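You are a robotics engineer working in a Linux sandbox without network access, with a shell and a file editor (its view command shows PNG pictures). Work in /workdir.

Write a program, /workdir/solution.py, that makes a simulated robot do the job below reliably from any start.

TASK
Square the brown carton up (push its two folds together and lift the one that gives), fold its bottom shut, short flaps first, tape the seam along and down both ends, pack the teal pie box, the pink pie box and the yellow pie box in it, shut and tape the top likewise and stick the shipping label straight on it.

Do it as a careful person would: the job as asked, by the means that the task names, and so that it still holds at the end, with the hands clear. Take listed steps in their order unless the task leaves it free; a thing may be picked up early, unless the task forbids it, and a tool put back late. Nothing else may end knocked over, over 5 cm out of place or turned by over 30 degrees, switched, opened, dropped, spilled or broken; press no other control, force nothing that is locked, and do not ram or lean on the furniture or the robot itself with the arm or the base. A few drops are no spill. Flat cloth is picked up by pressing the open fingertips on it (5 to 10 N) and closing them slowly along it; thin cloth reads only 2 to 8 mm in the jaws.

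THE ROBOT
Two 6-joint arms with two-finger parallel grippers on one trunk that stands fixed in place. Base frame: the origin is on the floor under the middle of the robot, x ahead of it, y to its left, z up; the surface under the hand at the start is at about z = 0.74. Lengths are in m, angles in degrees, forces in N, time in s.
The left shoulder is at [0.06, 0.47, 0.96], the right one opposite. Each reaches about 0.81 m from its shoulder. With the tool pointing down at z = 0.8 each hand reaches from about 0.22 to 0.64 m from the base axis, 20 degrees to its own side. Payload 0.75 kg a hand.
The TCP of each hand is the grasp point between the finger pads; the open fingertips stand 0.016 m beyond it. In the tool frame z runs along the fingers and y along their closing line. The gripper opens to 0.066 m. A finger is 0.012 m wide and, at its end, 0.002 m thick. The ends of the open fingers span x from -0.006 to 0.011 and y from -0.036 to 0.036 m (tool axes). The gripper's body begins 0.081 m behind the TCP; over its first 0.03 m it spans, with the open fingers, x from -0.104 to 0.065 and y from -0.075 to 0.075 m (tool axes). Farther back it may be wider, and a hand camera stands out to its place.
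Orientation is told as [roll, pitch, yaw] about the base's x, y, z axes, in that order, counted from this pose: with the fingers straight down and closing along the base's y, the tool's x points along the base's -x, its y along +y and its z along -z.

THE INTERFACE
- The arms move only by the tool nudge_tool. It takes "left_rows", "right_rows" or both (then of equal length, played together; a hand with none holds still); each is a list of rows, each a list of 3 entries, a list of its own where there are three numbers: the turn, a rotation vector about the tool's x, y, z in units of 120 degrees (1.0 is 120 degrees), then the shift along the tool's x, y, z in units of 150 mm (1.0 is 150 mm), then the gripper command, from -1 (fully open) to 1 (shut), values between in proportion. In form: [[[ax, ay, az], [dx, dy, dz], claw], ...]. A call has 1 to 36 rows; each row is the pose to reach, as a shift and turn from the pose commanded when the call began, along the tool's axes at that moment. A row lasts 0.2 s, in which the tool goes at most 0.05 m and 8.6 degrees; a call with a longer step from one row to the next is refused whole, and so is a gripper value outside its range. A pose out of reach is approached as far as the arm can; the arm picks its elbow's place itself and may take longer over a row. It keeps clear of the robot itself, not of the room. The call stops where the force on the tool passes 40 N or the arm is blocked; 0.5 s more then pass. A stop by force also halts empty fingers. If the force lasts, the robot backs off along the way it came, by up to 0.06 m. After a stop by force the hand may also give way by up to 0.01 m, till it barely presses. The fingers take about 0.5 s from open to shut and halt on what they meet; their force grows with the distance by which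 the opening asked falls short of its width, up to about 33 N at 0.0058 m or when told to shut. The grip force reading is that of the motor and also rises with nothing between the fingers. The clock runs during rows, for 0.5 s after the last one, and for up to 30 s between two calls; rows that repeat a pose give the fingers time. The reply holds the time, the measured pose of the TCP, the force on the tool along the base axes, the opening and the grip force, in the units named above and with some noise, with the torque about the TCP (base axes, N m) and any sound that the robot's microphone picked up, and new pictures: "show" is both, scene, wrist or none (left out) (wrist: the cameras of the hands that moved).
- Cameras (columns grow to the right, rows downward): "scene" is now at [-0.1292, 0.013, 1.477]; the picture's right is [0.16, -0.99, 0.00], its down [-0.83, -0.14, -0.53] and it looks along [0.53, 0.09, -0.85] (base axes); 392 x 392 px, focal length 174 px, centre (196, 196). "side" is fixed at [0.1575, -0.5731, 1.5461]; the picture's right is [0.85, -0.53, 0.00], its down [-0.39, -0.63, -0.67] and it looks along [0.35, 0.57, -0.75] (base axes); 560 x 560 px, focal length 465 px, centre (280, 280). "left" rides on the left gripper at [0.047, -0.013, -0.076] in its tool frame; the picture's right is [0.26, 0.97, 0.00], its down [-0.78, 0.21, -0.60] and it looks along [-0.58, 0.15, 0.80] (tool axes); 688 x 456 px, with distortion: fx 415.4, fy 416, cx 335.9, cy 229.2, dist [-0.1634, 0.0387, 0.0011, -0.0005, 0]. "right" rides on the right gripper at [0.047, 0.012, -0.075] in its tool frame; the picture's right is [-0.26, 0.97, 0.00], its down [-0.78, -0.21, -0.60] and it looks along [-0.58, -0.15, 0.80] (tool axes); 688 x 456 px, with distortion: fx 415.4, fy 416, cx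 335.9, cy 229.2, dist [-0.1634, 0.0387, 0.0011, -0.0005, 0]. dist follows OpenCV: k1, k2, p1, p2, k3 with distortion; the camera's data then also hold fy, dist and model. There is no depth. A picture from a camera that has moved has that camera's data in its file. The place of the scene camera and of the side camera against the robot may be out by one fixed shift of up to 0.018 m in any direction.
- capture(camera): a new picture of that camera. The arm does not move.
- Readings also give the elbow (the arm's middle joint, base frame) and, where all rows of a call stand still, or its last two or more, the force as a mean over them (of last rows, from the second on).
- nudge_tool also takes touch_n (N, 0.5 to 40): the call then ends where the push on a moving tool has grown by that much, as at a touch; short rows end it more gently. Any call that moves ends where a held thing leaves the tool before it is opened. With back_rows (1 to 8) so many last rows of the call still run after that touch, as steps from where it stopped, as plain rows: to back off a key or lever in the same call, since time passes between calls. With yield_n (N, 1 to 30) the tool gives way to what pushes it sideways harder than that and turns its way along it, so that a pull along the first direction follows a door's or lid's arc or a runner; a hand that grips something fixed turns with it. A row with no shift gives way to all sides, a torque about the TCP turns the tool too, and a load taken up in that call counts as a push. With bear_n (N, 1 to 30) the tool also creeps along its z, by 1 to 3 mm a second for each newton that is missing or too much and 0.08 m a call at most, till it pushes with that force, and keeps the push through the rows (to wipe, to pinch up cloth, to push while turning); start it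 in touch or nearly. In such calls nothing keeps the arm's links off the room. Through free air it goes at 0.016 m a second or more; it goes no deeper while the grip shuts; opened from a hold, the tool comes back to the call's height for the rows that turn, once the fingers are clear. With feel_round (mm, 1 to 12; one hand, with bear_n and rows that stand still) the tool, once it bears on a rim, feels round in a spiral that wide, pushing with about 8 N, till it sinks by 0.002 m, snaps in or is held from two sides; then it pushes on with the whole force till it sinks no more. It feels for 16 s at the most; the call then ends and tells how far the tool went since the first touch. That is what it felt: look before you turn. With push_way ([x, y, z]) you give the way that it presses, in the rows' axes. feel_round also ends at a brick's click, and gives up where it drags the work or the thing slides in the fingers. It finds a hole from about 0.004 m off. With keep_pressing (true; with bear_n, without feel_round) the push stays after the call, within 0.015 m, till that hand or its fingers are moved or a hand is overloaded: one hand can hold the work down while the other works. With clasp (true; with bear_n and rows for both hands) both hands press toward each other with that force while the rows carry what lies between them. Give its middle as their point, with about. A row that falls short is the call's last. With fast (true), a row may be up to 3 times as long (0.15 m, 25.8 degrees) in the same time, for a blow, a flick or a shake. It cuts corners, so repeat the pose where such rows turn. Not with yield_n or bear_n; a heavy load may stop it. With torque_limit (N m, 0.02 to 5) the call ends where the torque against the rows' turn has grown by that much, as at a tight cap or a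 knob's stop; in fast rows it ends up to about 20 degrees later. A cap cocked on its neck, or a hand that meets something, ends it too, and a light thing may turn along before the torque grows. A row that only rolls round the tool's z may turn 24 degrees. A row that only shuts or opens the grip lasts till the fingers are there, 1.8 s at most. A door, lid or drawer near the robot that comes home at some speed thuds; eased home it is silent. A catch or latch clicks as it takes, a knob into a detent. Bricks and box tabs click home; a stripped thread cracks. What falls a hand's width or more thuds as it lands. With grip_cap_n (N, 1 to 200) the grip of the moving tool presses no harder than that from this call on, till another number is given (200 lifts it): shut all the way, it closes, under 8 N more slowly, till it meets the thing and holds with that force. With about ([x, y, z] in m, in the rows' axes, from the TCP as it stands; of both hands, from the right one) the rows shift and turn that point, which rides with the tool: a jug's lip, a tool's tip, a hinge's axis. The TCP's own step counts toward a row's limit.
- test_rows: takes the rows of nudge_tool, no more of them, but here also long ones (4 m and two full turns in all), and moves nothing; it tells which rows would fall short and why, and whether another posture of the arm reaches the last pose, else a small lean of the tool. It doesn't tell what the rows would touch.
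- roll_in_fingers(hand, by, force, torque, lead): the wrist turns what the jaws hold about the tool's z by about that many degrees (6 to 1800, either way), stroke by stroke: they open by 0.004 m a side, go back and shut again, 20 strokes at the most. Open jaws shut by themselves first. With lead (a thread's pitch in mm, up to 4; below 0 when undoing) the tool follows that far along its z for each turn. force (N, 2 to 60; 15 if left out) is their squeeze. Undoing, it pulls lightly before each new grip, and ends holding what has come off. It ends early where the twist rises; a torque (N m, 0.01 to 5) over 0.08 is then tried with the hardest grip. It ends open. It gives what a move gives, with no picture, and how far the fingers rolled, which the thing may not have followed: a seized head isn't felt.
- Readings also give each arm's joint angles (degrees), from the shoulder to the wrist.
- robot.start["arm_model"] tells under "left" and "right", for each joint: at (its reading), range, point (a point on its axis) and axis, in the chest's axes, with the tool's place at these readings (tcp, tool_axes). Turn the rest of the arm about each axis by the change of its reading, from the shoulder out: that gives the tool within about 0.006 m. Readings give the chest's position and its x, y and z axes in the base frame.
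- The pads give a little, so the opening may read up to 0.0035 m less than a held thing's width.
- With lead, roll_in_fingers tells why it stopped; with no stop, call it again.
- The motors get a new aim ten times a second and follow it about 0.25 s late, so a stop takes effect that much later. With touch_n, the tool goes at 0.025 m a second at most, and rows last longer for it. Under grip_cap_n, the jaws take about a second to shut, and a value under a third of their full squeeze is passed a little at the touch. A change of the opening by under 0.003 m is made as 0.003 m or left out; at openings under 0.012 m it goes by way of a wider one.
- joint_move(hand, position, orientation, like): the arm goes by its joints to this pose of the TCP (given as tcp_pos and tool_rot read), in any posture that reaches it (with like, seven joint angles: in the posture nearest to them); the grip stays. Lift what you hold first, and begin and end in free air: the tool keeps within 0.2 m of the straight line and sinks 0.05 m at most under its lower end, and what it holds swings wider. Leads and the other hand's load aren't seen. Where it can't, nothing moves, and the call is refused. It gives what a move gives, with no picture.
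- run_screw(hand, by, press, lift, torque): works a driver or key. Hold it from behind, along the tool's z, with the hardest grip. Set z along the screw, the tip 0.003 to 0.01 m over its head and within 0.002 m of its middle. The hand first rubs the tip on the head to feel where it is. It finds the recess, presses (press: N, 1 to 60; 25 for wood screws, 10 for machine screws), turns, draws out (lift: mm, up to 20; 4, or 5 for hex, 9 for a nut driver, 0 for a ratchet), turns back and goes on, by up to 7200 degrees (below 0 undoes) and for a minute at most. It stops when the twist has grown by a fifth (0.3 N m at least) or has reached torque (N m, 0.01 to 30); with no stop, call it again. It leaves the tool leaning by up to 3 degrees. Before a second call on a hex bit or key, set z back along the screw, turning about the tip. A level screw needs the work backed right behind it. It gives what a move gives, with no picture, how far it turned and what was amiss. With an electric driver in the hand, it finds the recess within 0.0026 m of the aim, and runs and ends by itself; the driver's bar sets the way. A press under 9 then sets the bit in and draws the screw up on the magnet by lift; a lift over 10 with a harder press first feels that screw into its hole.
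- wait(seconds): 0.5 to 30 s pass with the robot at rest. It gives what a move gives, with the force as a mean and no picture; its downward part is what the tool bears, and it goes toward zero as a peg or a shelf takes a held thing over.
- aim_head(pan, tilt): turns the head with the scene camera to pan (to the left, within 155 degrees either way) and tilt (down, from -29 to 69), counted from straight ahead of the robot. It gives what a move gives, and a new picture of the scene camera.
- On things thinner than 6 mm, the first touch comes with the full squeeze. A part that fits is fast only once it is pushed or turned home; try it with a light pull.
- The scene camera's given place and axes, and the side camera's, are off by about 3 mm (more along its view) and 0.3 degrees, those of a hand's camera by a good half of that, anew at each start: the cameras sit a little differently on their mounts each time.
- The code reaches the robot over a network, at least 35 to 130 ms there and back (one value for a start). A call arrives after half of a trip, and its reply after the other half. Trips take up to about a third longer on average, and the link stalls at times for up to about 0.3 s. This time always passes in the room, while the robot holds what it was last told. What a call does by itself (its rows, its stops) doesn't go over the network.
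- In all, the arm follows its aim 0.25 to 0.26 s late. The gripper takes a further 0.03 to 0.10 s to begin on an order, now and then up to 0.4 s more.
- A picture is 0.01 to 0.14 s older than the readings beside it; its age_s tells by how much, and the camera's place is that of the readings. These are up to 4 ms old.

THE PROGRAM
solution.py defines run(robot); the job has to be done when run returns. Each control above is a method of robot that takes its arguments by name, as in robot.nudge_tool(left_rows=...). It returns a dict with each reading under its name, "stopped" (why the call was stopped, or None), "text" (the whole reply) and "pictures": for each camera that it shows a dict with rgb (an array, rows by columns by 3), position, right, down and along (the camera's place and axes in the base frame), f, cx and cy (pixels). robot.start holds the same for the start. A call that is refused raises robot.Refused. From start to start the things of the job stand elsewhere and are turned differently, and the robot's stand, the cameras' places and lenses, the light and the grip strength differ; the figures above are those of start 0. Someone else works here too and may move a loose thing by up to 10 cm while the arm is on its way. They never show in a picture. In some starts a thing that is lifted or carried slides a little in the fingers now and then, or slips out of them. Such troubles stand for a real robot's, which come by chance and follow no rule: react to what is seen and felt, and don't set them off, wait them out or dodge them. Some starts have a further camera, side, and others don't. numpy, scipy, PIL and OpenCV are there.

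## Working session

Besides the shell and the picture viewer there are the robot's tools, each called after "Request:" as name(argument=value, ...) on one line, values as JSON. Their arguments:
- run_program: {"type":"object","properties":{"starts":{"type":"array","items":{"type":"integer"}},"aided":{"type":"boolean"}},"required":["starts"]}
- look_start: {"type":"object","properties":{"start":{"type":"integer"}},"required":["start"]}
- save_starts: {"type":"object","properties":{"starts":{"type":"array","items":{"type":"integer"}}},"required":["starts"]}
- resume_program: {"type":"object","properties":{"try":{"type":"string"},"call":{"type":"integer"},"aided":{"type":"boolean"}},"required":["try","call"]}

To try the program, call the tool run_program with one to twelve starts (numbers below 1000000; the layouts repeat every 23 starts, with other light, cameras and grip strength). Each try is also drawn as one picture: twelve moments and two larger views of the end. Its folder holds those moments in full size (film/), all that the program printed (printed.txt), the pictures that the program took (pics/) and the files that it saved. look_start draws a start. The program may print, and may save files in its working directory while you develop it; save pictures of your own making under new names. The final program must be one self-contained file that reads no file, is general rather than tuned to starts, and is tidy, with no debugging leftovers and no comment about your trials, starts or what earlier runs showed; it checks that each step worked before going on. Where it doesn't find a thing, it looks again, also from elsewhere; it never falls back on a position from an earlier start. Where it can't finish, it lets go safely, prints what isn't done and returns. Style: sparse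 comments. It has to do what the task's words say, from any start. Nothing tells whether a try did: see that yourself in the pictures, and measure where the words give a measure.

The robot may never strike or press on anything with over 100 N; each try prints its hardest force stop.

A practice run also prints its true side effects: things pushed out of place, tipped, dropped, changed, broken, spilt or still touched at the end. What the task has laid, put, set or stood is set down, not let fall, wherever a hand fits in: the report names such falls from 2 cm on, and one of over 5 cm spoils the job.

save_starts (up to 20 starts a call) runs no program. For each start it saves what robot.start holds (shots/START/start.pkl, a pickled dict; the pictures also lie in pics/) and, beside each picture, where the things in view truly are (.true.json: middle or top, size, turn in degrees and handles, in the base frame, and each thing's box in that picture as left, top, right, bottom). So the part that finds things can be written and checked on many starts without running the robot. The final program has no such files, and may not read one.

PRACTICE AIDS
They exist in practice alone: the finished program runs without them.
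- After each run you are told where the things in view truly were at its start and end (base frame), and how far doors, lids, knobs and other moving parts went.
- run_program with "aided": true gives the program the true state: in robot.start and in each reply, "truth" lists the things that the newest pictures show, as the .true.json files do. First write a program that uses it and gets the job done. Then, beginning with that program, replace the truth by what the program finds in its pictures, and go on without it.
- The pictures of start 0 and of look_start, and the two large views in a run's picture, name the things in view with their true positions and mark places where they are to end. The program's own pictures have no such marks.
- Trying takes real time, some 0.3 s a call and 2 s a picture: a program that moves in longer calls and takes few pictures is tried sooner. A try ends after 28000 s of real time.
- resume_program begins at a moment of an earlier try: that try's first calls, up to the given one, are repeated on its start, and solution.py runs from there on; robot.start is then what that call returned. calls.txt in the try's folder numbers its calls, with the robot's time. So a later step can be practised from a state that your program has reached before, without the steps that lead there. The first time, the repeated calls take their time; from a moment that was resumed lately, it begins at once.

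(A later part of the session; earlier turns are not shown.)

View /tmp/m.png

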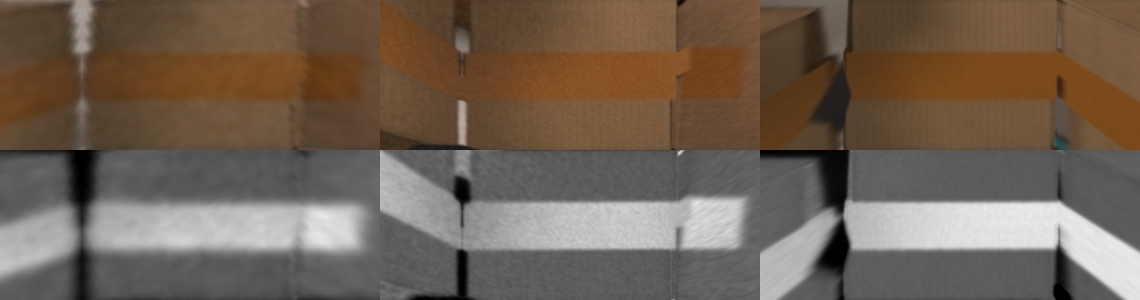

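```bash
cd /workdir && wc -l src/*.py && cat src/a_base.py src/b_motion.py
```

```text
  201 src/a_base.py
  272 src/b_motion.py
  283 src/c_vision.py
   88 src/d_carton.py
   85 src/e_things.py
  112 src/f_bot.py
  193 src/g_survey.py
  203 src/h_square.py
  210 src/i_fold.py
  145 src/j_tape.py
  173 src/k_pack.py
   53 src/l_label.py
   52 src/m_main.py
 2070 total
"""Squares up a flat carton, tapes its bottom, packs three pie boxes, tapes its top and labels it.

Lengths are in metres, forces in newtons, joint angles in radians and all other angles in degrees.
"""
from contextlib import suppress
from dataclasses import dataclass, field, replace
from functools import partial

import cv2
import numpy as np
from scipy.spatial.transform import Rotation

HANDS = ('left', 'right')
X, Y, Z = np.eye(3)
ZERO = np.zeros(3)
TABLE = 0.74
TIP = 0.017


class Trouble(Exception):
    """A step did not turn out as it should."""


def need(condition, what):
    if not condition:
        raise Trouble(what)


def sin(a):
    return np.sin(np.radians(a))


def cos(a):
    return np.cos(np.radians(a))


def norm(v):
    return float(np.linalg.norm(v))


def unit(v):
    return np.asarray(v, float) / norm(v)


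def heading(a):
    return np.array([cos(a), sin(a), 0.0])


def bearing(v):
    return float(np.degrees(np.arctan2(v[1], v[0])))


def nearest(angle, to, period=360):
    return to + (angle - to + period / 2) % period - period / 2


def rot(vector):
    return cv2.Rodrigues(np.asarray(vector, float))[0]


def rotvec(R):
    return Rotation.from_matrix(R).as_rotvec()


def about(axis, angle):
    return rot(axis * np.radians(angle))


def frame(z, y):
    z = unit(z)
    y = unit(y - z * (y @ z))
    return np.column_stack([np.cross(y, z), y, z])


def from_rpy(angles):
    return Rotation.from_euler('xyz', angles, degrees=True).as_matrix() * [-1, 1, -1]


def to_rpy(R):
    return Rotation.from_matrix(R * [-1, 1, -1]).as_euler('xyz', degrees=True)


def leaning(tilt, toward, across=False, flip=1):
    """Fingers tilted from straight down toward a heading; the jaws close in that plane or across it."""
    d = heading(toward)
    jaws = np.cross(Z, d) if across else d * cos(tilt) + Z * sin(tilt)
    return frame(d * sin(tilt) - Z * cos(tilt), flip * jaws)


@dataclass(frozen=True)
class Aim:
    """Where a hand is to be: TCP, tool axes, opening (None keeps it) and the force it exerts."""
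    p: np.ndarray
    R: np.ndarray
    w: float = None
    F: np.ndarray = field(default_factory=lambda: ZERO)

    def moved(self, by):
        return replace(self, p=self.p + by)

    def up(self, by):
        return self.moved(Z * by)

    def back(self, by):
        return self.moved(-self.R[:, 2] * by)

    def opened(self, w):
        return replace(self, w=w)

    def pushing(self, F=ZERO):
        return replace(self, F=np.asarray(F, float))


def tip(p, R, w=None, F=ZERO, x=0.0, y=0.0):
    """The aim that puts the point (x, y) of the fingertips' plane at p."""
    return Aim(p - R @ [x, y, TIP], R, w, F)


def sweep_of(pose, keys, step=0.02, turn=5):
    """Samples pose(*key) between the keys; pose gives an aim or a tuple of aims."""
    out = []
    for k0, k1 in zip(keys, keys[1:]):
        k0, k1 = np.array(k0, float), np.array(k1, float)
        ends = zip(np.atleast_1d(pose(*k0)), np.atleast_1d(pose(*k1)))
        n = 1 + int(max(max(norm(a.p - b.p) / step, np.degrees(norm(rotvec(a.R.T @ b.R))) / turn) for a, b in ends))
        out += [pose(*k) for k in np.linspace(k0, k1, n + 1)[1:]]
    return out


# ---------------------------------------------------------------- arms

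def spin(t):
    c, s = np.cos(t), np.sin(t)
    return np.array([[c, -s, 0], [s, c, 0], [0, 0, 1]])


def bend(t):
    c, s = np.cos(t), np.sin(t)
    return np.array([[c, 0, s], [0, 1, 0], [-s, 0, c]])


def six(values):
    return np.radians(np.delete(values, 2, axis=0))


class Arm:
    """Kinematics of one six-joint arm."""
    UPPER = np.array([0.05955, 0, 0.3])
    FORE = 0.3
    HAND = 0.1998

    def __init__(self, model, chest):
        self.range = six(model['range'])
        self.sense = np.sign(model['axis'][0][2])
        self.shoulder = np.add(model['point'][1], chest)

    def chain(self, q):
        """TCP, tool axes, elbow and wrist."""
        upper = spin(self.sense * q[0]) @ bend(q[1])
        elbow = self.shoulder + upper @ self.UPPER
        fore = upper @ bend(q[2])
        wrist = elbow + fore[:, 2] * self.FORE
        R = fore @ spin(self.sense * q[3]) @ bend(q[4]) @ spin(self.sense * q[5])
        return wrist + R[:, 2] * self.HAND, R, elbow, wrist

    def pose(self, q):
        return self.chain(q)[:2]

    def axes(self, q):
        """Each joint's axis and a point on it."""
        _, R, elbow, wrist = self.chain(q)
        base = spin(self.sense * q[0])
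        fore = base @ bend(q[1] + q[2]) @ spin(self.sense * q[3])
        s = self.sense
        return (np.array([s * Z, base[:, 1], base[:, 1], s * fore[:, 2], fore[:, 1], s * R[:, 2]]),
                np.array([self.shoulder, self.shoulder, elbow, wrist, wrist, wrist]))

    def solve(self, p, R, near):
        """The joints nearest to near, and their margin to the limits (below 0 when out of reach)."""
        d = p - R[:, 2] * self.HAND - self.shoulder
        upper, crook = norm(self.UPPER), np.arctan2(self.UPPER[0], self.UPPER[2])
        c = (d @ d - upper ** 2 - self.FORE ** 2) / (2 * upper * self.FORE)
        e = np.arccos(np.clip(c, -1, 0.988))
        waist = np.arctan2(d[1], d[0])
        q2 = np.arctan2(norm(d[:2]), d[2]) - np.arctan2(self.FORE * np.sin(e), upper + self.FORE * np.cos(e)) - crook
        W = (spin(waist) @ bend(q2 + e + crook)).T @ R
        options = []
        for f in (1, -1):
            q4, q5 = np.arctan2(f * W[1, 2], f * W[0, 2]), f * np.arccos(np.clip(W[2, 2], -1, 1))
            V = (spin(q4) @ bend(q5)).T @ W
            q = np.array([waist, q2, e + crook, q4, q5, np.arctan2(V[1, 0], V[0, 0])])
            q[[0, 3, 5]] *= self.sense
            q[[3, 5]] = nearest(q[[3, 5]], near[[3, 5]], 2 * np.pi)
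            options.append(q)
        q = min(options, key=lambda q: abs(q - near)[3:].sum())
        return q, min(self.room(q).min(), e if c < 0.988 else 5 * (0.988 - c))

    def room(self, q):
        return np.minimum(q - self.range[:, 0], self.range[:, 1] - q)


def lattice(*spans):
    axes = [np.linspace(a, b, 2 + int((b - a) / 0.018)) for a, b in spans]
    return np.stack(np.meshgrid(*axes), -1).reshape(-1, 3)


FINGER = np.concatenate([lattice(x, y, (z, z)) for x, y, z in [
    ((-0.004, 0.006), (0, 0.002), TIP), ((-0.01, 0.011), (0, 0.008), 0.002), ((-0.016, 0.017), (0, 0.014), -0.014),
    ((-0.022, 0.022), (0.003, 0.02), -0.03), ((-0.028, 0.028), (0.006, 0.027), -0.045),
    ((-0.028, 0.028), (0.006, 0.027), -0.06)]])
FINGER = np.unique(FINGER, axis=0)
GRIPPER = [lattice((-0.022, 0.022), (-0.076, 0.076), (-0.096, -0.072)),
           lattice((0.035, 0.058), (-0.033, 0.033), (-0.09, -0.068)),
           lattice((-0.12, -0.04), (-0.024, 0.024), (-0.135, -0.095))]


class Hand:
    """One arm's state, its calibration and the sag and friction that its commands make up for."""
    STIFFNESS = np.array([50, 143, 166, 30, 37, 20.0])
    SLACK = np.radians([0.16, 0.33, 0.27, 0.13, 0.14, 0.12])

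    def __init__(self, name, start):
        self.name = name
        self.arm = Arm(start['arm_model'][name], start['chest position'])
        self.offset, self.mount = np.zeros(6), np.zeros(6)
        self.way, self.bias = np.zeros(6), np.zeros(6)
        self.w, self.F, self.firm, self.lost = 0.066, ZERO, False, True
        self.carry()
        self.read(start)
        self.halt()
        picture, (p, R) = start['pictures'][name], self.told
        self.eye = R.T @ (picture['position'] - p)
        self.gaze = R.T @ unit(picture['along'] - 0.18 * np.asarray(picture['down']))

    def carry(self, weight=0.0, load=np.zeros((0, 3)), centre=ZERO, point=ZERO):
        """Sets the load's weight and, in tool axes, its outline, its centre and the point that pushes."""
        self.weight, self.load, self.centre, self.point = weight, load, centre, point

    def read(self, reply):
        self.told = np.array(reply[self.name + '_tcp_pos']), from_rpy(reply[self.name + '_tool_rot'])
        self.reading = six(reply[self.name + '_joint angles'])
        if abs(self.reading[4]) > 0.26:
            self.reading = self.arm.solve(*self.told, self.reading)[0]
        self.width = reply[self.name + '_width']

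    @property
    def joints(self):
        return self.reading + self.offset

    @property
    def now(self):
        return Aim(*self.arm.pose(self.joints), self.width)

    @property
    def tip(self):
        return self.now.back(-TIP).p

    @property
    def aim(self):
        return Aim(*self.arm.pose(self.q), self.w, self.F)

    def give(self, q, F):
        """How far the joints give under the arm's uncompensated weight, the load and the force F."""
        p, R, elbow, wrist = self.arm.chain(q)
        axes, points = self.arm.axes(q)
        shoulder = self.arm.shoulder
        loads = [(shoulder + 0.88 * (elbow - shoulder), 3.25 * Z, 2), (elbow + 0.62 * (wrist - elbow), 3.05 * Z, 3),
                 (wrist + 0.45 * (p - wrist), 2.22 * Z, 6), (p + R @ self.point, F, 6),
                 (p + R @ self.centre, self.weight * Z, 6)]
        torque = sum((np.cross(at - points, f) * axes).sum(1) * (np.arange(6) < n) for at, f, n in loads)
        return torque / self.STIFFNESS

    def excess(self):
        """The force beyond the planned one that explains how far the joints trail."""
        A = np.column_stack([self.give(self.q, e) - self.give(self.q, ZERO) for e in np.eye(3)])
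        return np.linalg.lstsq(A / self.SLACK[:, None], (self.q - self.joints) / self.SLACK, rcond=None)[0]

    def order(self):
        """The joint command that brings the arm to rest at self.q."""
        give = self.give(self.q, self.F)
        if self.firm and abs(give[0]) > 0.002:
            self.way[0] = np.sign(give[0])
        return self.q - self.offset + give + 0.95 * (self.SLACK + 0.42 * abs(give)) * self.way + self.bias

    def advance(self, q, w, F):
        self.bias = self.bias * np.exp(-abs(q - self.q).max() / 0.25)
        self.way = np.clip(self.way + (q - self.q) / 0.002, -1, 1)
        self.q, self.w, self.F = q, self.w if w is None else w, F

    def halt(self):
        self.q, self.F, self.lost = self.joints, ZERO, True
        self.way, self.bias = np.zeros(6), np.zeros(6)
        self.sent = self.arm.pose(self.reading + self.give(self.q, ZERO))

    def leeway(self, q, aims):
        """How far the wrist stays from its limits and from its straight posture on the way through the aims."""
        least = self.arm.room(q)[3:].min()
        for aim in aims:
            q = self.arm.solve(aim.p, aim.R, q)[0]
            least = min(least, self.arm.room(q)[3:].min(), 2 * abs(q[4]))
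        return least

    def posture(self, aim, then=()):
        """The joints for an aim that are near the present ones and leave room for the aims that follow."""
        options = []
        for wrist in [(a, b, c) for a in (-1.5, 0, 1.5) for b in (-1, 1) for c in (-2, 0, 2)]:
            q = self.arm.solve(aim.p, aim.R, np.r_[ZERO, wrist])[0]
            if not any(np.allclose(q, other) for other in options):
                options.append(q)
        return min(options, key=lambda q: abs(q - self.q).sum() + 30 * max(0, 0.4 - self.leeway(q, then))
                   + 2 * max(0, abs(q[3]) - 1.6))

    def ease(self, aims):
        return self.leeway(self.posture(aims[0], aims), aims)

    def reaches(self, aim, margin=0.1):
        return self.arm.solve(aim.p, aim.R, self.posture(aim))[1] > margin

    def viewing(self, target, turn, tilt, roll, distance):
        """The aim from which the camera sees the target; turn counts from the shoulder's line to it."""
        R = leaning(tilt, bearing(target - self.arm.shoulder) + turn, True) @ about(Z, roll)
        return Aim(target - R @ (self.eye + self.gaze * distance), R, 0.066)

    def balls(self, q=None):
        """Centres and radii of balls that fill the arm and its load."""
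        p, R, elbow, wrist = self.arm.chain(self.joints if q is None else q)
        fingers = FINGER + Y * (self.width if q is None else self.w) / 2
        tool = p + np.concatenate([fingers, fingers * [1, -1, 1], *GRIPPER, self.load]) @ R.T
        links = np.r_[np.linspace(p - 0.13 * R[:, 2], wrist, 4), np.linspace(wrist, elbow, 9),
                      np.linspace(elbow, self.arm.shoulder, 7)]
        return np.r_[tool, links], np.r_[np.zeros(len(tool)), np.full(len(links), 0.042)]

    def bodies(self):
        """The arm as convex sets of points."""
        p, R, elbow, wrist = self.arm.chain(self.joints)
        finger, cube = FINGER + Y * self.width / 2, lattice(*[(-0.008, 0.008)] * 3) * 5
        ends = p - 0.13 * R[:, 2], wrist, elbow, self.arm.shoulder
        return ([p + part @ R.T for part in (finger, finger * [1, -1, 1], *GRIPPER)]
                + [np.concatenate(np.linspace(a + cube, b + cube, 6)) for a, b in zip(ends, ends[1:])])


class Mover:
    """Turns aims into rows for the robot."""

    def __init__(self, robot):
        self.robot = robot
        self.hands = {name: Hand(name, robot.start) for name in HANDS}
        self.left, self.right = self.hands['left'], self.hands['right']
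        self.heard = ''

    def call(self, control, **arguments):
        try:
            reply = getattr(self.robot, control)(**arguments)
        except self.robot.Refused as refusal:
            raise Trouble('a move was refused: %s' % refusal)
        for hand in self.hands.values():
            hand.read(reply)
        self.heard += ' '.join(line for line in reply['text'].split('\n') if line.startswith('heard'))
        return reply

    def run(self, paths, **options):
        """Plays lists of (joints, opening, force), one list for each hand that moves."""
        length = max(map(len, paths.values()))
        orders = {}
        for name, path in paths.items():
            hand = self.hands[name]
            orders[name] = [np.r_[hand.arm.solve(*hand.sent, hand.q)[0], hand.w]]
            for item in path + path[-1:] * (length - len(path)):
                hand.advance(*item)
                orders[name].append(np.r_[hand.order(), hand.w])
        rows = [row for i in range(length) for row in self.split({n: o[i:i + 2] for n, o in orders.items()})]
        self.heard = ''
        try:
            for first in range(0, len(rows), 36):
                self.send(rows[first:first + 36], options)
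        except Trouble as trouble:
            for name, hand in self.hands.items():
                hand.lost = True
                if name in paths or name + ' hand' in str(trouble):
                    hand.halt()
            raise

    def split(self, steps):
        """Cuts one step of the joints into rows that are short enough."""
        count = 1 + int(max(abs(b - a).max() for a, b in steps.values()) / 0.25)
        while True:
            poses = {name: [(*self.hands[name].arm.pose(v[:6]), b[6]) for v in np.linspace(a, b, count + 1)]
                     for name, (a, b) in steps.items()}
            if all(norm(u[0] - v[0]) < 0.048 and norm(rotvec(u[1].T @ v[1])) < 0.145
                   for path in poses.values() for u, v in zip(path, path[1:])):
                return [{name: path[i + 1] for name, path in poses.items()} for i in range(count)]
            count += 1

    def send(self, rows, options):
        arguments = {}
        for name in rows[0]:
            p0, R0 = self.hands[name].sent
            arguments[name + '_rows'] = [
                [(np.degrees(rotvec(R0.T @ R)) / 120).tolist(), (R0.T @ (p - p0) / 0.15).tolist(),
                 float(np.clip(1 - w / 0.033, -1, 1))] for p, R, w in (row[name] for row in rows)]
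            self.hands[name].sent = rows[-1][name][:2]
        stopped = self.call('nudge_tool', **arguments, **options)['stopped']
        need(not stopped, 'a move was stopped: %s' % stopped)

    def follow(self, options=None, **paths):
        """Plays lists of aims."""
        joints = {}
        for name, path in paths.items():
            arm, q = self.hands[name].arm, self.hands[name].q
            joints[name] = []
            for aim in path:
                q, margin = arm.solve(aim.p, aim.R, q)
                need(margin > -1, 'the %s hand cannot reach its place' % name)
                joints[name].append((q, aim.w, aim.F))
        self.run(joints, **(options or {}))

    def go(self, step=0.035, turn=7, hold=0, options=None, **aims):
        """Straight lines to the aims, with the forces ramped gently."""
        starts = {name: self.hands[name].aim for name in aims}
        count = 1
        for name, b in aims.items():
            a = starts[name]
            count = max(count, norm(b.p - a.p) / step, np.degrees(norm(rotvec(a.R.T @ b.R))) / turn,
                        norm(b.F - a.F) / (2 if norm(b.F) < 7 else 1.2))
        shares = np.r_[np.linspace(0, 1, int(np.ceil(count)) + 1)[1:], np.ones(hold)]
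        paths = {}
        for name, b in aims.items():
            a = starts[name]
            w = rotvec(a.R.T @ b.R)
            paths[name] = [Aim(a.p + (b.p - a.p) * k, a.R @ rot(w * k), b.w, a.F + (b.F - a.F) * k) for k in shares]
        self.follow(options, **paths)

    def swing(self, hand, q, w=None):
        """Goes straight by the joints."""
        if hand.q[4] * q[4] < 0:
            return self.jump(hand, q)
        count = 2 + int(abs(q - hand.q).max() / 0.12)
        path = np.linspace(hand.q, q, count + 1)[1:]
        self.run({hand.name: [(v, w if i >= count - 3 else None, ZERO) for i, v in enumerate(path)]})

    def jump(self, hand, q):
        """A move by the joints that also passes the wrist's straight posture and sets the command anew."""
        hand.advance(q, None, ZERO)
        order = hand.order()
        p, R = hand.arm.pose(order)
        try:
            stopped = self.call('joint_move', hand=hand.name, position=p.tolist(), orientation=to_rpy(R).tolist(),
                                like=np.insert(np.degrees(order), 2, 0).tolist())['stopped']
            need(not stopped, 'a move was stopped: %s' % stopped)
        except Trouble:
            hand.halt()
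            raise
        hand.sent, hand.lost = (p, R), False

    def settle(self, *names, within=0.0015, tries=3, limit=0.014):
        """Corrects what friction has left of a free move."""
        for _ in range(tries):
            misses = {hand: norm(hand.now.p - hand.aim.p) for hand in map(self.hands.get, names)}
            need(max(misses.values()) < limit, 'a hand met something on its way')
            off = [hand for hand, miss in misses.items() if miss > within]
            if not off:
                return
            for hand in off:
                error = hand.q - hand.joints
                large = abs(error) > 0.0015
                hand.bias = hand.bias + error * large * (hand.way * np.sign(error) > 0.9)
                hand.way = np.where(large, np.sign(error), hand.way)
            self.run({hand.name: [(hand.q, hand.w, hand.F)] * 2 for hand in off})

    def grip(self, name, w, hold=2, **options):
        self.go(hold=hold, options=options, **{name: self.hands[name].aim.opened(w)})
```

```bash
cd /workdir && cat src/c_vision.py src/d_carton.py src/e_things.py
```

```text
# ---------------------------------------------------------------- pictures

@dataclass(frozen=True)
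class Tint:
    """A mix of the balanced colours, the share of the brightness from which it counts, and the widest print on it."""
    mix: tuple
    share: float
    fill: float = 0.0
    base: float = 0.0


BROWN = Tint((1, 0, -1), 0.08)
RED = Tint((1, -0.5, -0.5), 0.17)
WHITE = Tint((1, 1, 1), 0.15, 0.012, -1.5)
PIE_TINTS = {'teal': Tint((-1, 0.5, 0.5), 0.065, 0.05), 'pink': Tint((0.3, -1, 0.7), 0.04, 0.05),
             'yellow': Tint((0, 1, -1), 0.11, 0.05)}


class View:
    """One picture and its camera."""

    def __init__(self, name, picture, arms, reading=None):
        self.name, self.arms, self.reading = name, arms, reading
        self.rgb = picture['rgb']
        u, _, vt = np.linalg.svd(np.column_stack([picture['right'], picture['down'], picture['along']]))
        self.told = self.p, self.R = np.array(picture['position'], float), u @ vt
        self.f = np.array([picture['f'], picture.get('fy', picture['f'])])
        self.middle = np.array([picture['cx'], picture['cy']]) - 0.5
        self.lens = np.zeros(5) if picture.get('dist') is None else np.array(picture['dist'], float)
        self.size = np.array(self.rgb.shape[1::-1])
        self.hidden = np.zeros(self.rgb.shape[:2], np.float32)
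        self.blur = 2.0 if name == 'scene' else 3.0

    def place(self, mount, arm=None, offset=None):
        """Corrects the camera's pose for its mount and, on a hand, for the joints' offsets."""
        p, R = self.told
        if arm is not None:
            (p0, R0), (p1, R1) = arm.pose(self.reading), arm.pose(self.reading + offset)
            p, R = p1 + R1 @ R0.T @ (p - p0), R1 @ R0.T @ R
        self.p, self.R = p + R @ mount[:3], R @ rot(mount[3:])

    @property
    def scale(self):
        """Pixels to the metre on the table."""
        return self.f[0] * max(-self.R[2, 2], 0.6) / max(self.p[2] - TABLE - 0.02, 0.1)

    def distort(self, xy):
        k1, k2, p1, p2, k3 = self.lens
        x, y = xy[..., :1], xy[..., 1:]
        r2 = np.minimum(x * x + y * y, 2.0)
        skew = np.concatenate([2 * p1 * x * y + p2 * (r2 + 2 * x * x), p1 * (r2 + 2 * y * y) + 2 * p2 * x * y], -1)
        return (xy * (1 + r2 * (k1 + r2 * (k2 + r2 * k3))) + skew) * self.f + self.middle

    def depth(self, points):
        return (points - self.p) @ self.R[:, 2]

    def flat(self, points):
        local = (points - self.p) @ self.R
        return local[..., :2] / np.maximum(local[..., 2:], 1e-3)

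    def pixel(self, points):
        return self.distort(self.flat(points))

    def on(self, pixels, z):
        """Where the pixels' rays meet the level z."""
        pixels = np.asarray(pixels, float)
        xy = (pixels - self.middle) / self.f
        for _ in range(10):
            xy = xy + (pixels - self.distort(xy)) / self.f
        rays = np.concatenate([xy, np.ones_like(xy[..., :1])], -1) @ self.R.T
        return self.p + rays * ((z - self.p[2]) / rays[..., 2:])

    def inside(self, pixels, margin=2):
        return ((pixels > margin) & (pixels < self.size - 1 - margin)).all(-1)

    def table_colours(self):
        pixels = self.pixel(grid(0.33, 0.66, -0.5, 0.35, 0.01) + Z * TABLE).reshape(-1, 2)
        pixels = pixels[self.inside(pixels)].astype(int)
        return self.rgb[pixels[:, 1], pixels[:, 0]]

    def balance(self, white):
        """Scales the table's colour to one and hides what is dark where the arms are."""
        self.colour = cv2.GaussianBlur(self.rgb.astype(np.float32), (0, 0), 0.25 * self.blur) / np.float32(white)
        self.light = self.colour.sum(-1) + 0.1
        arms = self.silhouette([part[self.depth(part) > 0.02] for part in self.arms if self.depth(part).max() > 0.03])
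        arms = grown(arms, self.f[0] * 0.035) & (self.light < 1.7) & (self.share(BROWN) < BROWN.share)
        self.hidden = grown(arms, self.blur - 1).astype(np.float32)

    def signal(self, tint):
        return self.colour @ np.float32(tint.mix) + tint.base

    def share(self, tint):
        return self.signal(tint) / self.light

    def silhouette(self, parts, scale=1):
        mask = np.zeros(self.size[::-1] * scale, np.uint8)
        for part in parts:
            pixels = ((self.pixel(part) + 0.5) * scale - 0.5) * 16
            cv2.fillConvexPoly(mask, cv2.convexHull(pixels.clip(-1e6, 1e6).astype(np.int32)), 1, shift=4)
        return mask

    def outline(self, parts):
        """Points on the outline of convex parts, as (corner, corner, share), with outward normals in pixels."""
        corners = np.concatenate(parts)
        xy = self.flat(corners) * self.f[0]
        samples, hulls, first = [], [], 0
        for part in parts:
            i = first + cv2.convexHull(xy[first:first + len(part)].astype(np.float32), returnPoints=False)[:, 0]
            j = np.roll(i, -1)
            normals = (xy[j] - xy[i])[:, ::-1] * [1, -1]
            normals /= np.linalg.norm(normals, axis=1, keepdims=True) + 1e-9
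            hulls.append((normals, (normals * xy[i]).sum(1)))
            for a, b, normal in zip(i, j, normals):
                count = int(norm(corners[a] - corners[b]) / 0.007 + 0.4)
                samples += [(a, b, (k + 0.5) / count, *normal) for k in range(count)]
            first += len(part)
        samples = np.array(samples)
        spots, normals = samples[:, :3], samples[:, 3:]
        at = self.flat(spot_points(corners, spots)) * self.f[0]

        def covered(by):
            return np.any([((at + normals * by) @ n.T < d).all(1) for n, d in hulls], axis=0)

        keep = covered(-self.blur) & ~covered(0.7) & ~covered(1.5 * self.blur) & (abs(at) < 1.2 * self.f[0]).all(1)
        keep &= self.inside(self.distort(at / self.f[0]), 2 * self.blur)
        along = normals[:, ::-1] * [-1, 1]
        along = self.distort((at + along) / self.f[0]) - self.distort(at / self.f[0])
        normals = along[:, ::-1] * [1, -1] / np.linalg.norm(along, axis=1, keepdims=True)
        return spots[keep], normals[keep]

    def edges(self, pixels, normals, span, tint):
        """Looks along the normals for where the tint ends: the pixels found, which were found, which could be."""
        half = int(2 * max(self.blur, span / 5))
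        steps = np.arange(-int(2 * span) - half, int(2 * span) + half + 1) / 2
        lines = pixels[:, None] + normals[:, None] * steps[:, None]
        signal, light = sample(self.signal(tint), lines), sample(self.light, lines)
        blind = (sample(self.hidden, lines) > 0.3) | ~self.inside(lines)

        def sides(values):
            total = np.cumsum(values, 1)
            mean = (total[:, half:] - total[:, :-half]) / half
            return mean[:, :-half] - values[:, half:-half] / half + values[:, :-2 * half] / half, mean[:, half:]

        (s_in, s_out), (l_in, l_out), unseen = sides(signal), sides(light), sum(sides(blind * 1.0)) > 1e-6
        inner, outer = s_in / l_in / tint.share, s_out / l_out / tint.share
        score = (np.minimum(inner, 2) - outer.clip(0)) * (inner > 1) * (outer < 0.6 * inner) * ~unseen
        best = (score * (1 - 0.3 * (steps[half:-half] / span) ** 2)).argmax(1)
        rows = np.arange(len(pixels))
        fall = (signal[:, :-1] - signal[:, 1:]).clip(0) ** 2 + 1e-12
        middles, at = steps[:-1] + 0.25, steps[half:-half][best]
        for width in (half / 2, self.blur / 2):
            weight = fall * np.exp(-0.5 * ((middles - at[:, None]) / width) ** 2) + 1e-30
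            at = weight @ middles / weight.sum(1)
        return pixels + normals * at[:, None], score[rows, best] > 0.5, ~unseen[:, unseen.shape[1] // 2]


def grown(mask, by):
    return cv2.dilate(mask.astype(np.uint8), np.ones((2 * int(by) + 1,) * 2, np.uint8)) > 0


def grid(x0, x1, y0, y1, step):
    x, y = np.meshgrid(np.arange(x0, x1, step), np.arange(y0, y1, step), indexing='ij')
    return np.stack([x, y, 0 * x], -1)


def sample(image, pixels):
    pixels = pixels.astype(np.float32)
    return cv2.remap(image, pixels[..., 0], pixels[..., 1], cv2.INTER_LINEAR, borderMode=cv2.BORDER_REPLICATE)


def spot_points(corners, spots):
    a, b = corners[spots[:, 0].astype(int)], corners[spots[:, 1].astype(int)]
    return a + (b - a) * spots[:, 2:]


def block(origin, axes, *spans):
    return origin + np.array([(a, b, c) for a in spans[0] for b in spans[1] for c in spans[2]]) @ np.array(axes)


def table_white(views):
    colours = np.concatenate([view.table_colours() for view in views]).astype(float)
    blue = colours[:, 2]
    return np.median(colours[(blue >= np.percentile(blue, 75)) & (blue <= np.percentile(blue, 95))], axis=0)


@dataclass
class Fit:
    values: np.ndarray
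    doubt: np.ndarray
    match: float
    count: int


def fit(shape, guess, spread, views, tint, reaches=(0.02, 0.01, 0.005, 0.003), wobble=0.001):
    """Fits the parameters of shape(values), a list of convex parts, to the tint's edges in the views.

    reaches: how far to look for an edge, round by round. wobble: how far a camera's place may be off.
    """
    guess, spread, n = np.array(guess, float), np.array(spread, float), len(guess)
    x = np.zeros(n + 2 * len(views))
    hessian, match, count = np.eye(len(x)), 0.0, 0
    for reach in reaches:
        parts, found, expected = shape(guess + x[:n] * spread), [], 0
        for k, view in enumerate(views):
            corners = np.concatenate(parts)
            if view.depth(corners).min() < 0.02:
                continue
            spots, normals = view.outline(parts)
            if len(spots) < 4:
                continue
            points = spot_points(corners, spots)
            scale = view.f[0] / np.median(view.depth(points))
            span = float(np.clip(reach * scale, 2, 90))
            shift = x[n + 2 * k:n + 2 * k + 2] * wobble * scale
            pixels, good, open_ = view.edges(view.pixel(points) + shift, normals, span, tint)
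            expected += (good | open_).sum()
            if good.any():
                found.append((k, view, spots[good], normals[good], pixels[good], scale, max(0.6, span / 6)))
        if not found:
            return Fit(guess, spread, 0.0, 0)

        def misses(x):
            corners = np.concatenate(shape(guess + x[:n] * spread))
            return np.concatenate([
                ((view.pixel(spot_points(corners, spots)) + x[n + 2 * k:n + 2 * k + 2] * wobble * scale - pixels)
                 * normals).sum(1) / noise for k, view, spots, normals, pixels, scale, noise in found])

        worth = np.concatenate([np.full(len(f[2]), min(1, 30 / len(f[2]))) for f in found])
        for _ in range(2):
            miss = misses(x)
            J = np.column_stack([(misses(x + 1e-3 * e) - miss) / 1e-3 for e in np.eye(len(x))])
            step = np.zeros(len(x))
            for tolerance in (8, 4, 2, 1.5, 1.5):
                weighted = J.T * (worth / (1 + ((miss + J @ step) / tolerance) ** 2))
                hessian = weighted @ J + np.eye(len(x))
                step = -np.linalg.solve(hessian, weighted @ miss + x)
            x = x + step
        count = int((abs(misses(x)) < 2).sum())
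        match = count / max(expected, 1)
    return Fit(guess + x[:n] * spread, np.sqrt(np.diag(np.linalg.inv(hessian)))[:n] * spread, match, count)


def evidence(view, tint):
    """+1 where the tint shows and -1 where it doesn't."""
    votes = np.clip(2 * view.share(tint) / tint.share - 2, -1, 1)
    size = int(tint.fill * view.scale) // 2 * 2 + 1
    votes = cv2.morphologyEx(votes, cv2.MORPH_CLOSE, np.ones((size, size), np.uint8))
    return np.where((view.hidden > 0) & (votes < 0), -0.3, votes).astype(np.float32)


def misfit(view, parts, tint):
    """The area where the tint and the parts' silhouette disagree, as a share of the silhouette."""
    inside, tinted = view.silhouette(parts) > 0, view.share(tint) > tint.share
    slack = 0.004 * view.scale
    missing = ~grown(~inside, slack) & ~tinted & (view.hidden == 0)
    extra = grown(inside, 0.025 * view.scale) & ~grown(inside, slack) & tinted
    return (missing.sum() + extra.sum()) / (inside.sum() + 1)


def search(view, votes, shape, places, reach, rim):
    """Slides shape(x, y, ...) over the votes from each of the places; returns the best score (to 1) and place."""
    results = []
    for place in places:
        place = np.array(place, float)
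        for limit in (reach, 0.02):
            parts = shape(place)
            mask = view.silhouette(parts, 2)
            mask = cv2.resize(mask.astype(np.float32), tuple(view.size), interpolation=cv2.INTER_AREA)
            mask = 1.6 * mask - 0.6 * cv2.dilate(mask, np.ones((int(rim * view.scale + 1) * 2 + 1,) * 2, np.uint8))
            x, y, w, h = cv2.boundingRect((mask != 0).astype(np.uint8))
            if w * h == 0:
                break
            centre = np.concatenate(parts).mean(0)
            m = int(limit * view.scale) + 1
            padded = cv2.copyMakeBorder(votes, m, m, m, m, cv2.BORDER_CONSTANT, value=-0.3)
            scores = cv2.matchTemplate(padded[y:y + h + 2 * m, x:x + w + 2 * m], mask[y:y + h, x:x + w], cv2.TM_CCORR)
            _, score, _, shift = cv2.minMaxLoc(scores)
            place[:2] += (view.on(view.pixel(centre) + shift - m, centre[2]) - centre)[:2].clip(-0.5, 0.5)
        else:
            results.append((score / abs(mask).sum(), place))
    return max(results, key=lambda result: result[0], default=(0, np.array(places[0], float)))


# ---------------------------------------------------------------- the carton's shape

LONG, SHORT, HEIGHT, BOARD, FLAP = 0.21, 0.15, 0.101, 0.0034, 0.076
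FAR, NEAR, LEFT, RIGHT = range(4)


def carton_parts(centre, a, b, corner, upper, lower):
    """Walls and flaps. a runs along the long walls, b across; upper and lower are the flaps' angles."""
    c = np.cross(a, b)
    slant = a * cos(corner) + b * sin(corner)
    out = a * sin(corner) - b * cos(corner)
    sides = [(-slant * SHORT / 2, a, -b, LONG, 0), (slant * SHORT / 2, a, b, LONG, 0),
             (a * LONG / 2, slant, out, SHORT, 0.004), (-a * LONG / 2, slant, -out, SHORT, 0.004)]
    parts = []
    for i, (middle, along, normal, width, short) in enumerate(sides):
        edge = HEIGHT / 2 - short
        parts.append(block(centre + middle, (along, c, normal), (-width / 2, width / 2), (-edge, edge), (0, BOARD)))
        for end, angle in ((c, upper[i]), (-c, lower[i])):
            axes = along, end * cos(angle) - normal * sin(angle), normal * cos(angle) + end * sin(angle)
            thick = np.interp(angle, (0, 90), (0, -BOARD / 2)) + np.array([0, BOARD])
            parts.append(block(centre + middle + end * edge, axes, (0.003 - width / 2, width / 2 - 0.003), (0, FLAP), thick))
    return parts


class Lying:
    """The carton on one long wall: that wall's middle, its heading, and the corner's angle (2 when flat)."""

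    def __init__(self, x, y, yaw, corner):
        self.values = self.x, self.y, self.yaw, self.corner = x, y, yaw, corner
        self.along, self.away = heading(yaw), heading(yaw + 90)
        self.axes = about(Z, yaw + 90)
        self.centre = self.at(0, LONG / 2 + SHORT / 2 * cos(corner), BOARD + SHORT / 2 * sin(corner))
        self.spread = 0.02, 0.02, 6, 0.1 if corner < 3 else 12

    def at(self, away, along, height):
        """A point measured from the middle of the lower left fold."""
        return np.array([self.x, self.y, TABLE]) + self.away * away + self.along * (along - LONG / 2) + Z * height

    def like(self, *values):
        return Lying(*values, *self.values[len(values):])

    def variants(self):
        return [Lying(*self.values[:3], corner) for corner in (2, 20, 45, 75, 100)]

    def parts(self):
        return carton_parts(self.centre, self.along, Z, self.corner, [0] * 4, [0] * 4)


class Standing:
    """The carton on end: the middle and heading of its upper opening, its corner's angle and its upper flaps."""
    spread = 0.02, 0.02, 6, 6, 10, 10, 6, 6

    def __init__(self, x, y, yaw, corner, *flaps, inverted):
        self.values = (x, y, yaw, corner, *flaps)
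        self.x, self.y, self.yaw, self.corner, self.flaps, self.inverted = x, y, yaw, corner, flaps, inverted
        self.a, self.far = heading(yaw), heading(yaw - 90)
        self.top = np.array([x, y, TABLE + HEIGHT + (FLAP if inverted else BOARD / 2)])
        self.centre = self.at(0, 0, -HEIGHT / 2)

    def at(self, along, far=0.0, height=0.0):
        return self.top + self.a * along + self.far * far + Z * height

    def like(self, *values):
        return Standing(*values, *self.values[len(values):], inverted=self.inverted)

    def with_flaps(self, far=None, near=None, left=None, right=None):
        flaps = [old if new is None else new for old, new in zip(self.flaps, (far, near, left, right))]
        return self.like(*self.values[:4], *flaps)

    def facing(self, yaw):
        """The same carton, described with the heading that is nearest to yaw."""
        same = abs(nearest(self.yaw, yaw) - yaw) <= 90
        flaps = self.flaps if same else [self.flaps[i] for i in (NEAR, FAR, RIGHT, LEFT)]
        return self.like(self.x, self.y, nearest(self.yaw, yaw, 180), self.corner, *flaps)

    def variants(self):
        return [self.with_flaps(*flaps) for flaps in
                ((0, 0, 0, 0), (0, 0, 60, 60), (40, 0, 85, 85), (48, 48, 88, 88), (90, 90, 90, 90))]

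    def parts(self):
        return carton_parts(self.centre, self.a, -self.far, self.corner, self.flaps, [0 if self.inverted else 90] * 4)


def flap_axes(out, angle):
    """The way from a flap's hinge to its edge, and its outer normal; out is the wall's."""
    return Z * cos(angle) - out * sin(angle), out * cos(angle) + Z * sin(angle)


# ---------------------------------------------------------------- the other things

GUN_LEVEL, PIE_LEVEL, LABEL_LEVEL = TABLE + 0.033, TABLE + 0.022, TABLE + 0.075
LABEL_LENGTH, LABEL_BAND = 0.114, 0.019


def level(yaw):
    return heading(yaw), heading(yaw + 90), Z


def gun_parts(roller, axes):
    """Roll and handle. From the roller's middle the axes run forward, toward the roll and along the roller."""
    ring = [(0.0545 * cos(a) - 0.1045, 0.0545 * sin(a) + 0.06, z) for a in range(0, 360, 20) for z in (-0.025, 0.024)]
    bar = [(u, 0.033 + w * s, z * t) for u in (-0.2945, -0.1645) for w, z in ((0.011, 0.01), (0.007, 0.014))
           for s in (-1, 1) for t in (-1, 1)]
    return [roller + np.array(points) @ np.array(axes) for points in (ring, bar)]


def lying_gun(values):
    return gun_parts(np.r_[values[:2], GUN_LEVEL], level(values[2]))


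def pie_parts(values):
    z = values[3] if len(values) > 3 else PIE_LEVEL
    return [block(np.r_[values[:2], z], level(values[2]), (-0.059, 0.059), (-0.024, 0.024), (-0.018, 0.018))]


def label_parts(values):
    """The label's white part, from the middle of its free edge."""
    z = values[3] if len(values) > 3 else LABEL_LEVEL
    return [block(np.r_[values[:2], z], level(values[2]), (0, LABEL_LENGTH - LABEL_BAND), (-0.038, 0.038), (-0.0002, 0))]


def gun_blocks(values):
    spans = [((-0.16, -0.05), (0.005, 0.115), (0, 0.06)), ((-0.165, 0.012), (-0.015, 0.05), (0, 0.06)),
             ((-0.295, -0.165), (0.022, 0.044), (0, 0.047))]
    return [block(np.r_[values[:2], TABLE], level(values[2]), *span) for span in spans]


def feeder_blocks(label):
    return [block(np.r_[label[:2], TABLE], level(label[2]), *span) for span in
            (((0.02, 0.145), (-0.06, 0.06), (0, 0.075)), ((0, 0.02), (-0.038, 0.038), (0.07, 0.075)))]


@dataclass(frozen=True)
class Kind:
    """What a thing looks like: shape(x, y, yaw), its tint, its possible yaws and how much room is round it."""
    name: str
    shape: object
    tint: Tint
    yaws: range
    rim: float = 0.006


FLAT = Kind('flat carton', lambda values: Lying(*values, 2).parts(), BROWN, range(-175, 0, 8))
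GUN = Kind('tape gun', lying_gun, RED, range(-60, 61, 10))
LABEL = Kind('label', label_parts, WHITE, range(-50, 51, 10), 0.012)
PIES = {name: Kind(name + ' pie box', pie_parts, tint, range(0, 180, 15)) for name, tint in PIE_TINTS.items()}


def find(view, kind, middle, reach, ignore=()):
    """Searches the table within reach of a point, but not the parts to be ignored; returns (x, y, yaw) or None."""
    top = np.concatenate(kind.shape(ZERO))[:, 2].max()
    region = block(np.r_[middle[:2], 0], np.eye(3), (-reach, reach), (-reach, reach), (TABLE, top))
    inside = view.silhouette([region]) > view.silhouette([part for part in ignore if view.depth(part).min() > 0.02])
    votes = np.where(inside, evidence(view, kind.tint), -1).astype(np.float32)
    place = middle
    for limit in (reach, 0.02):
        score, place = search(view, votes, kind.shape, [(*place[:2], yaw) for yaw in kind.yaws], limit, kind.rim)
    found = fit(kind.shape, place, [0.02, 0.02, 8], [view], kind.tint, (0.012, 0.006, 0.003, 0.002))
    shown = view.inside(view.pixel(np.concatenate(kind.shape(found.values)))).mean()
    sure = score > 0.5 and found.match > 0.33 and shown > 0.7 and (found.doubt < [0.004, 0.004, 3]).all()
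    return found.values if sure else None


def table_edge(view):
    """Where the table begins, ahead of the robot."""
    points = grid(0.15, 0.42, -0.55, 0.3, 0.004) + Z * TABLE
    pixels = view.pixel(points)
    plain = (abs(sample(view.share(BROWN), pixels)) < 0.05) & (sample(view.light, pixels) > 1.9)
    rows = plain.mean(1)
    steps = [rows[i:i + 4].min() - rows[i - 4:i].min() for i in range(4, len(rows) - 4)]
    return points[4 + int(np.argmax(steps)), 0, 0]
```

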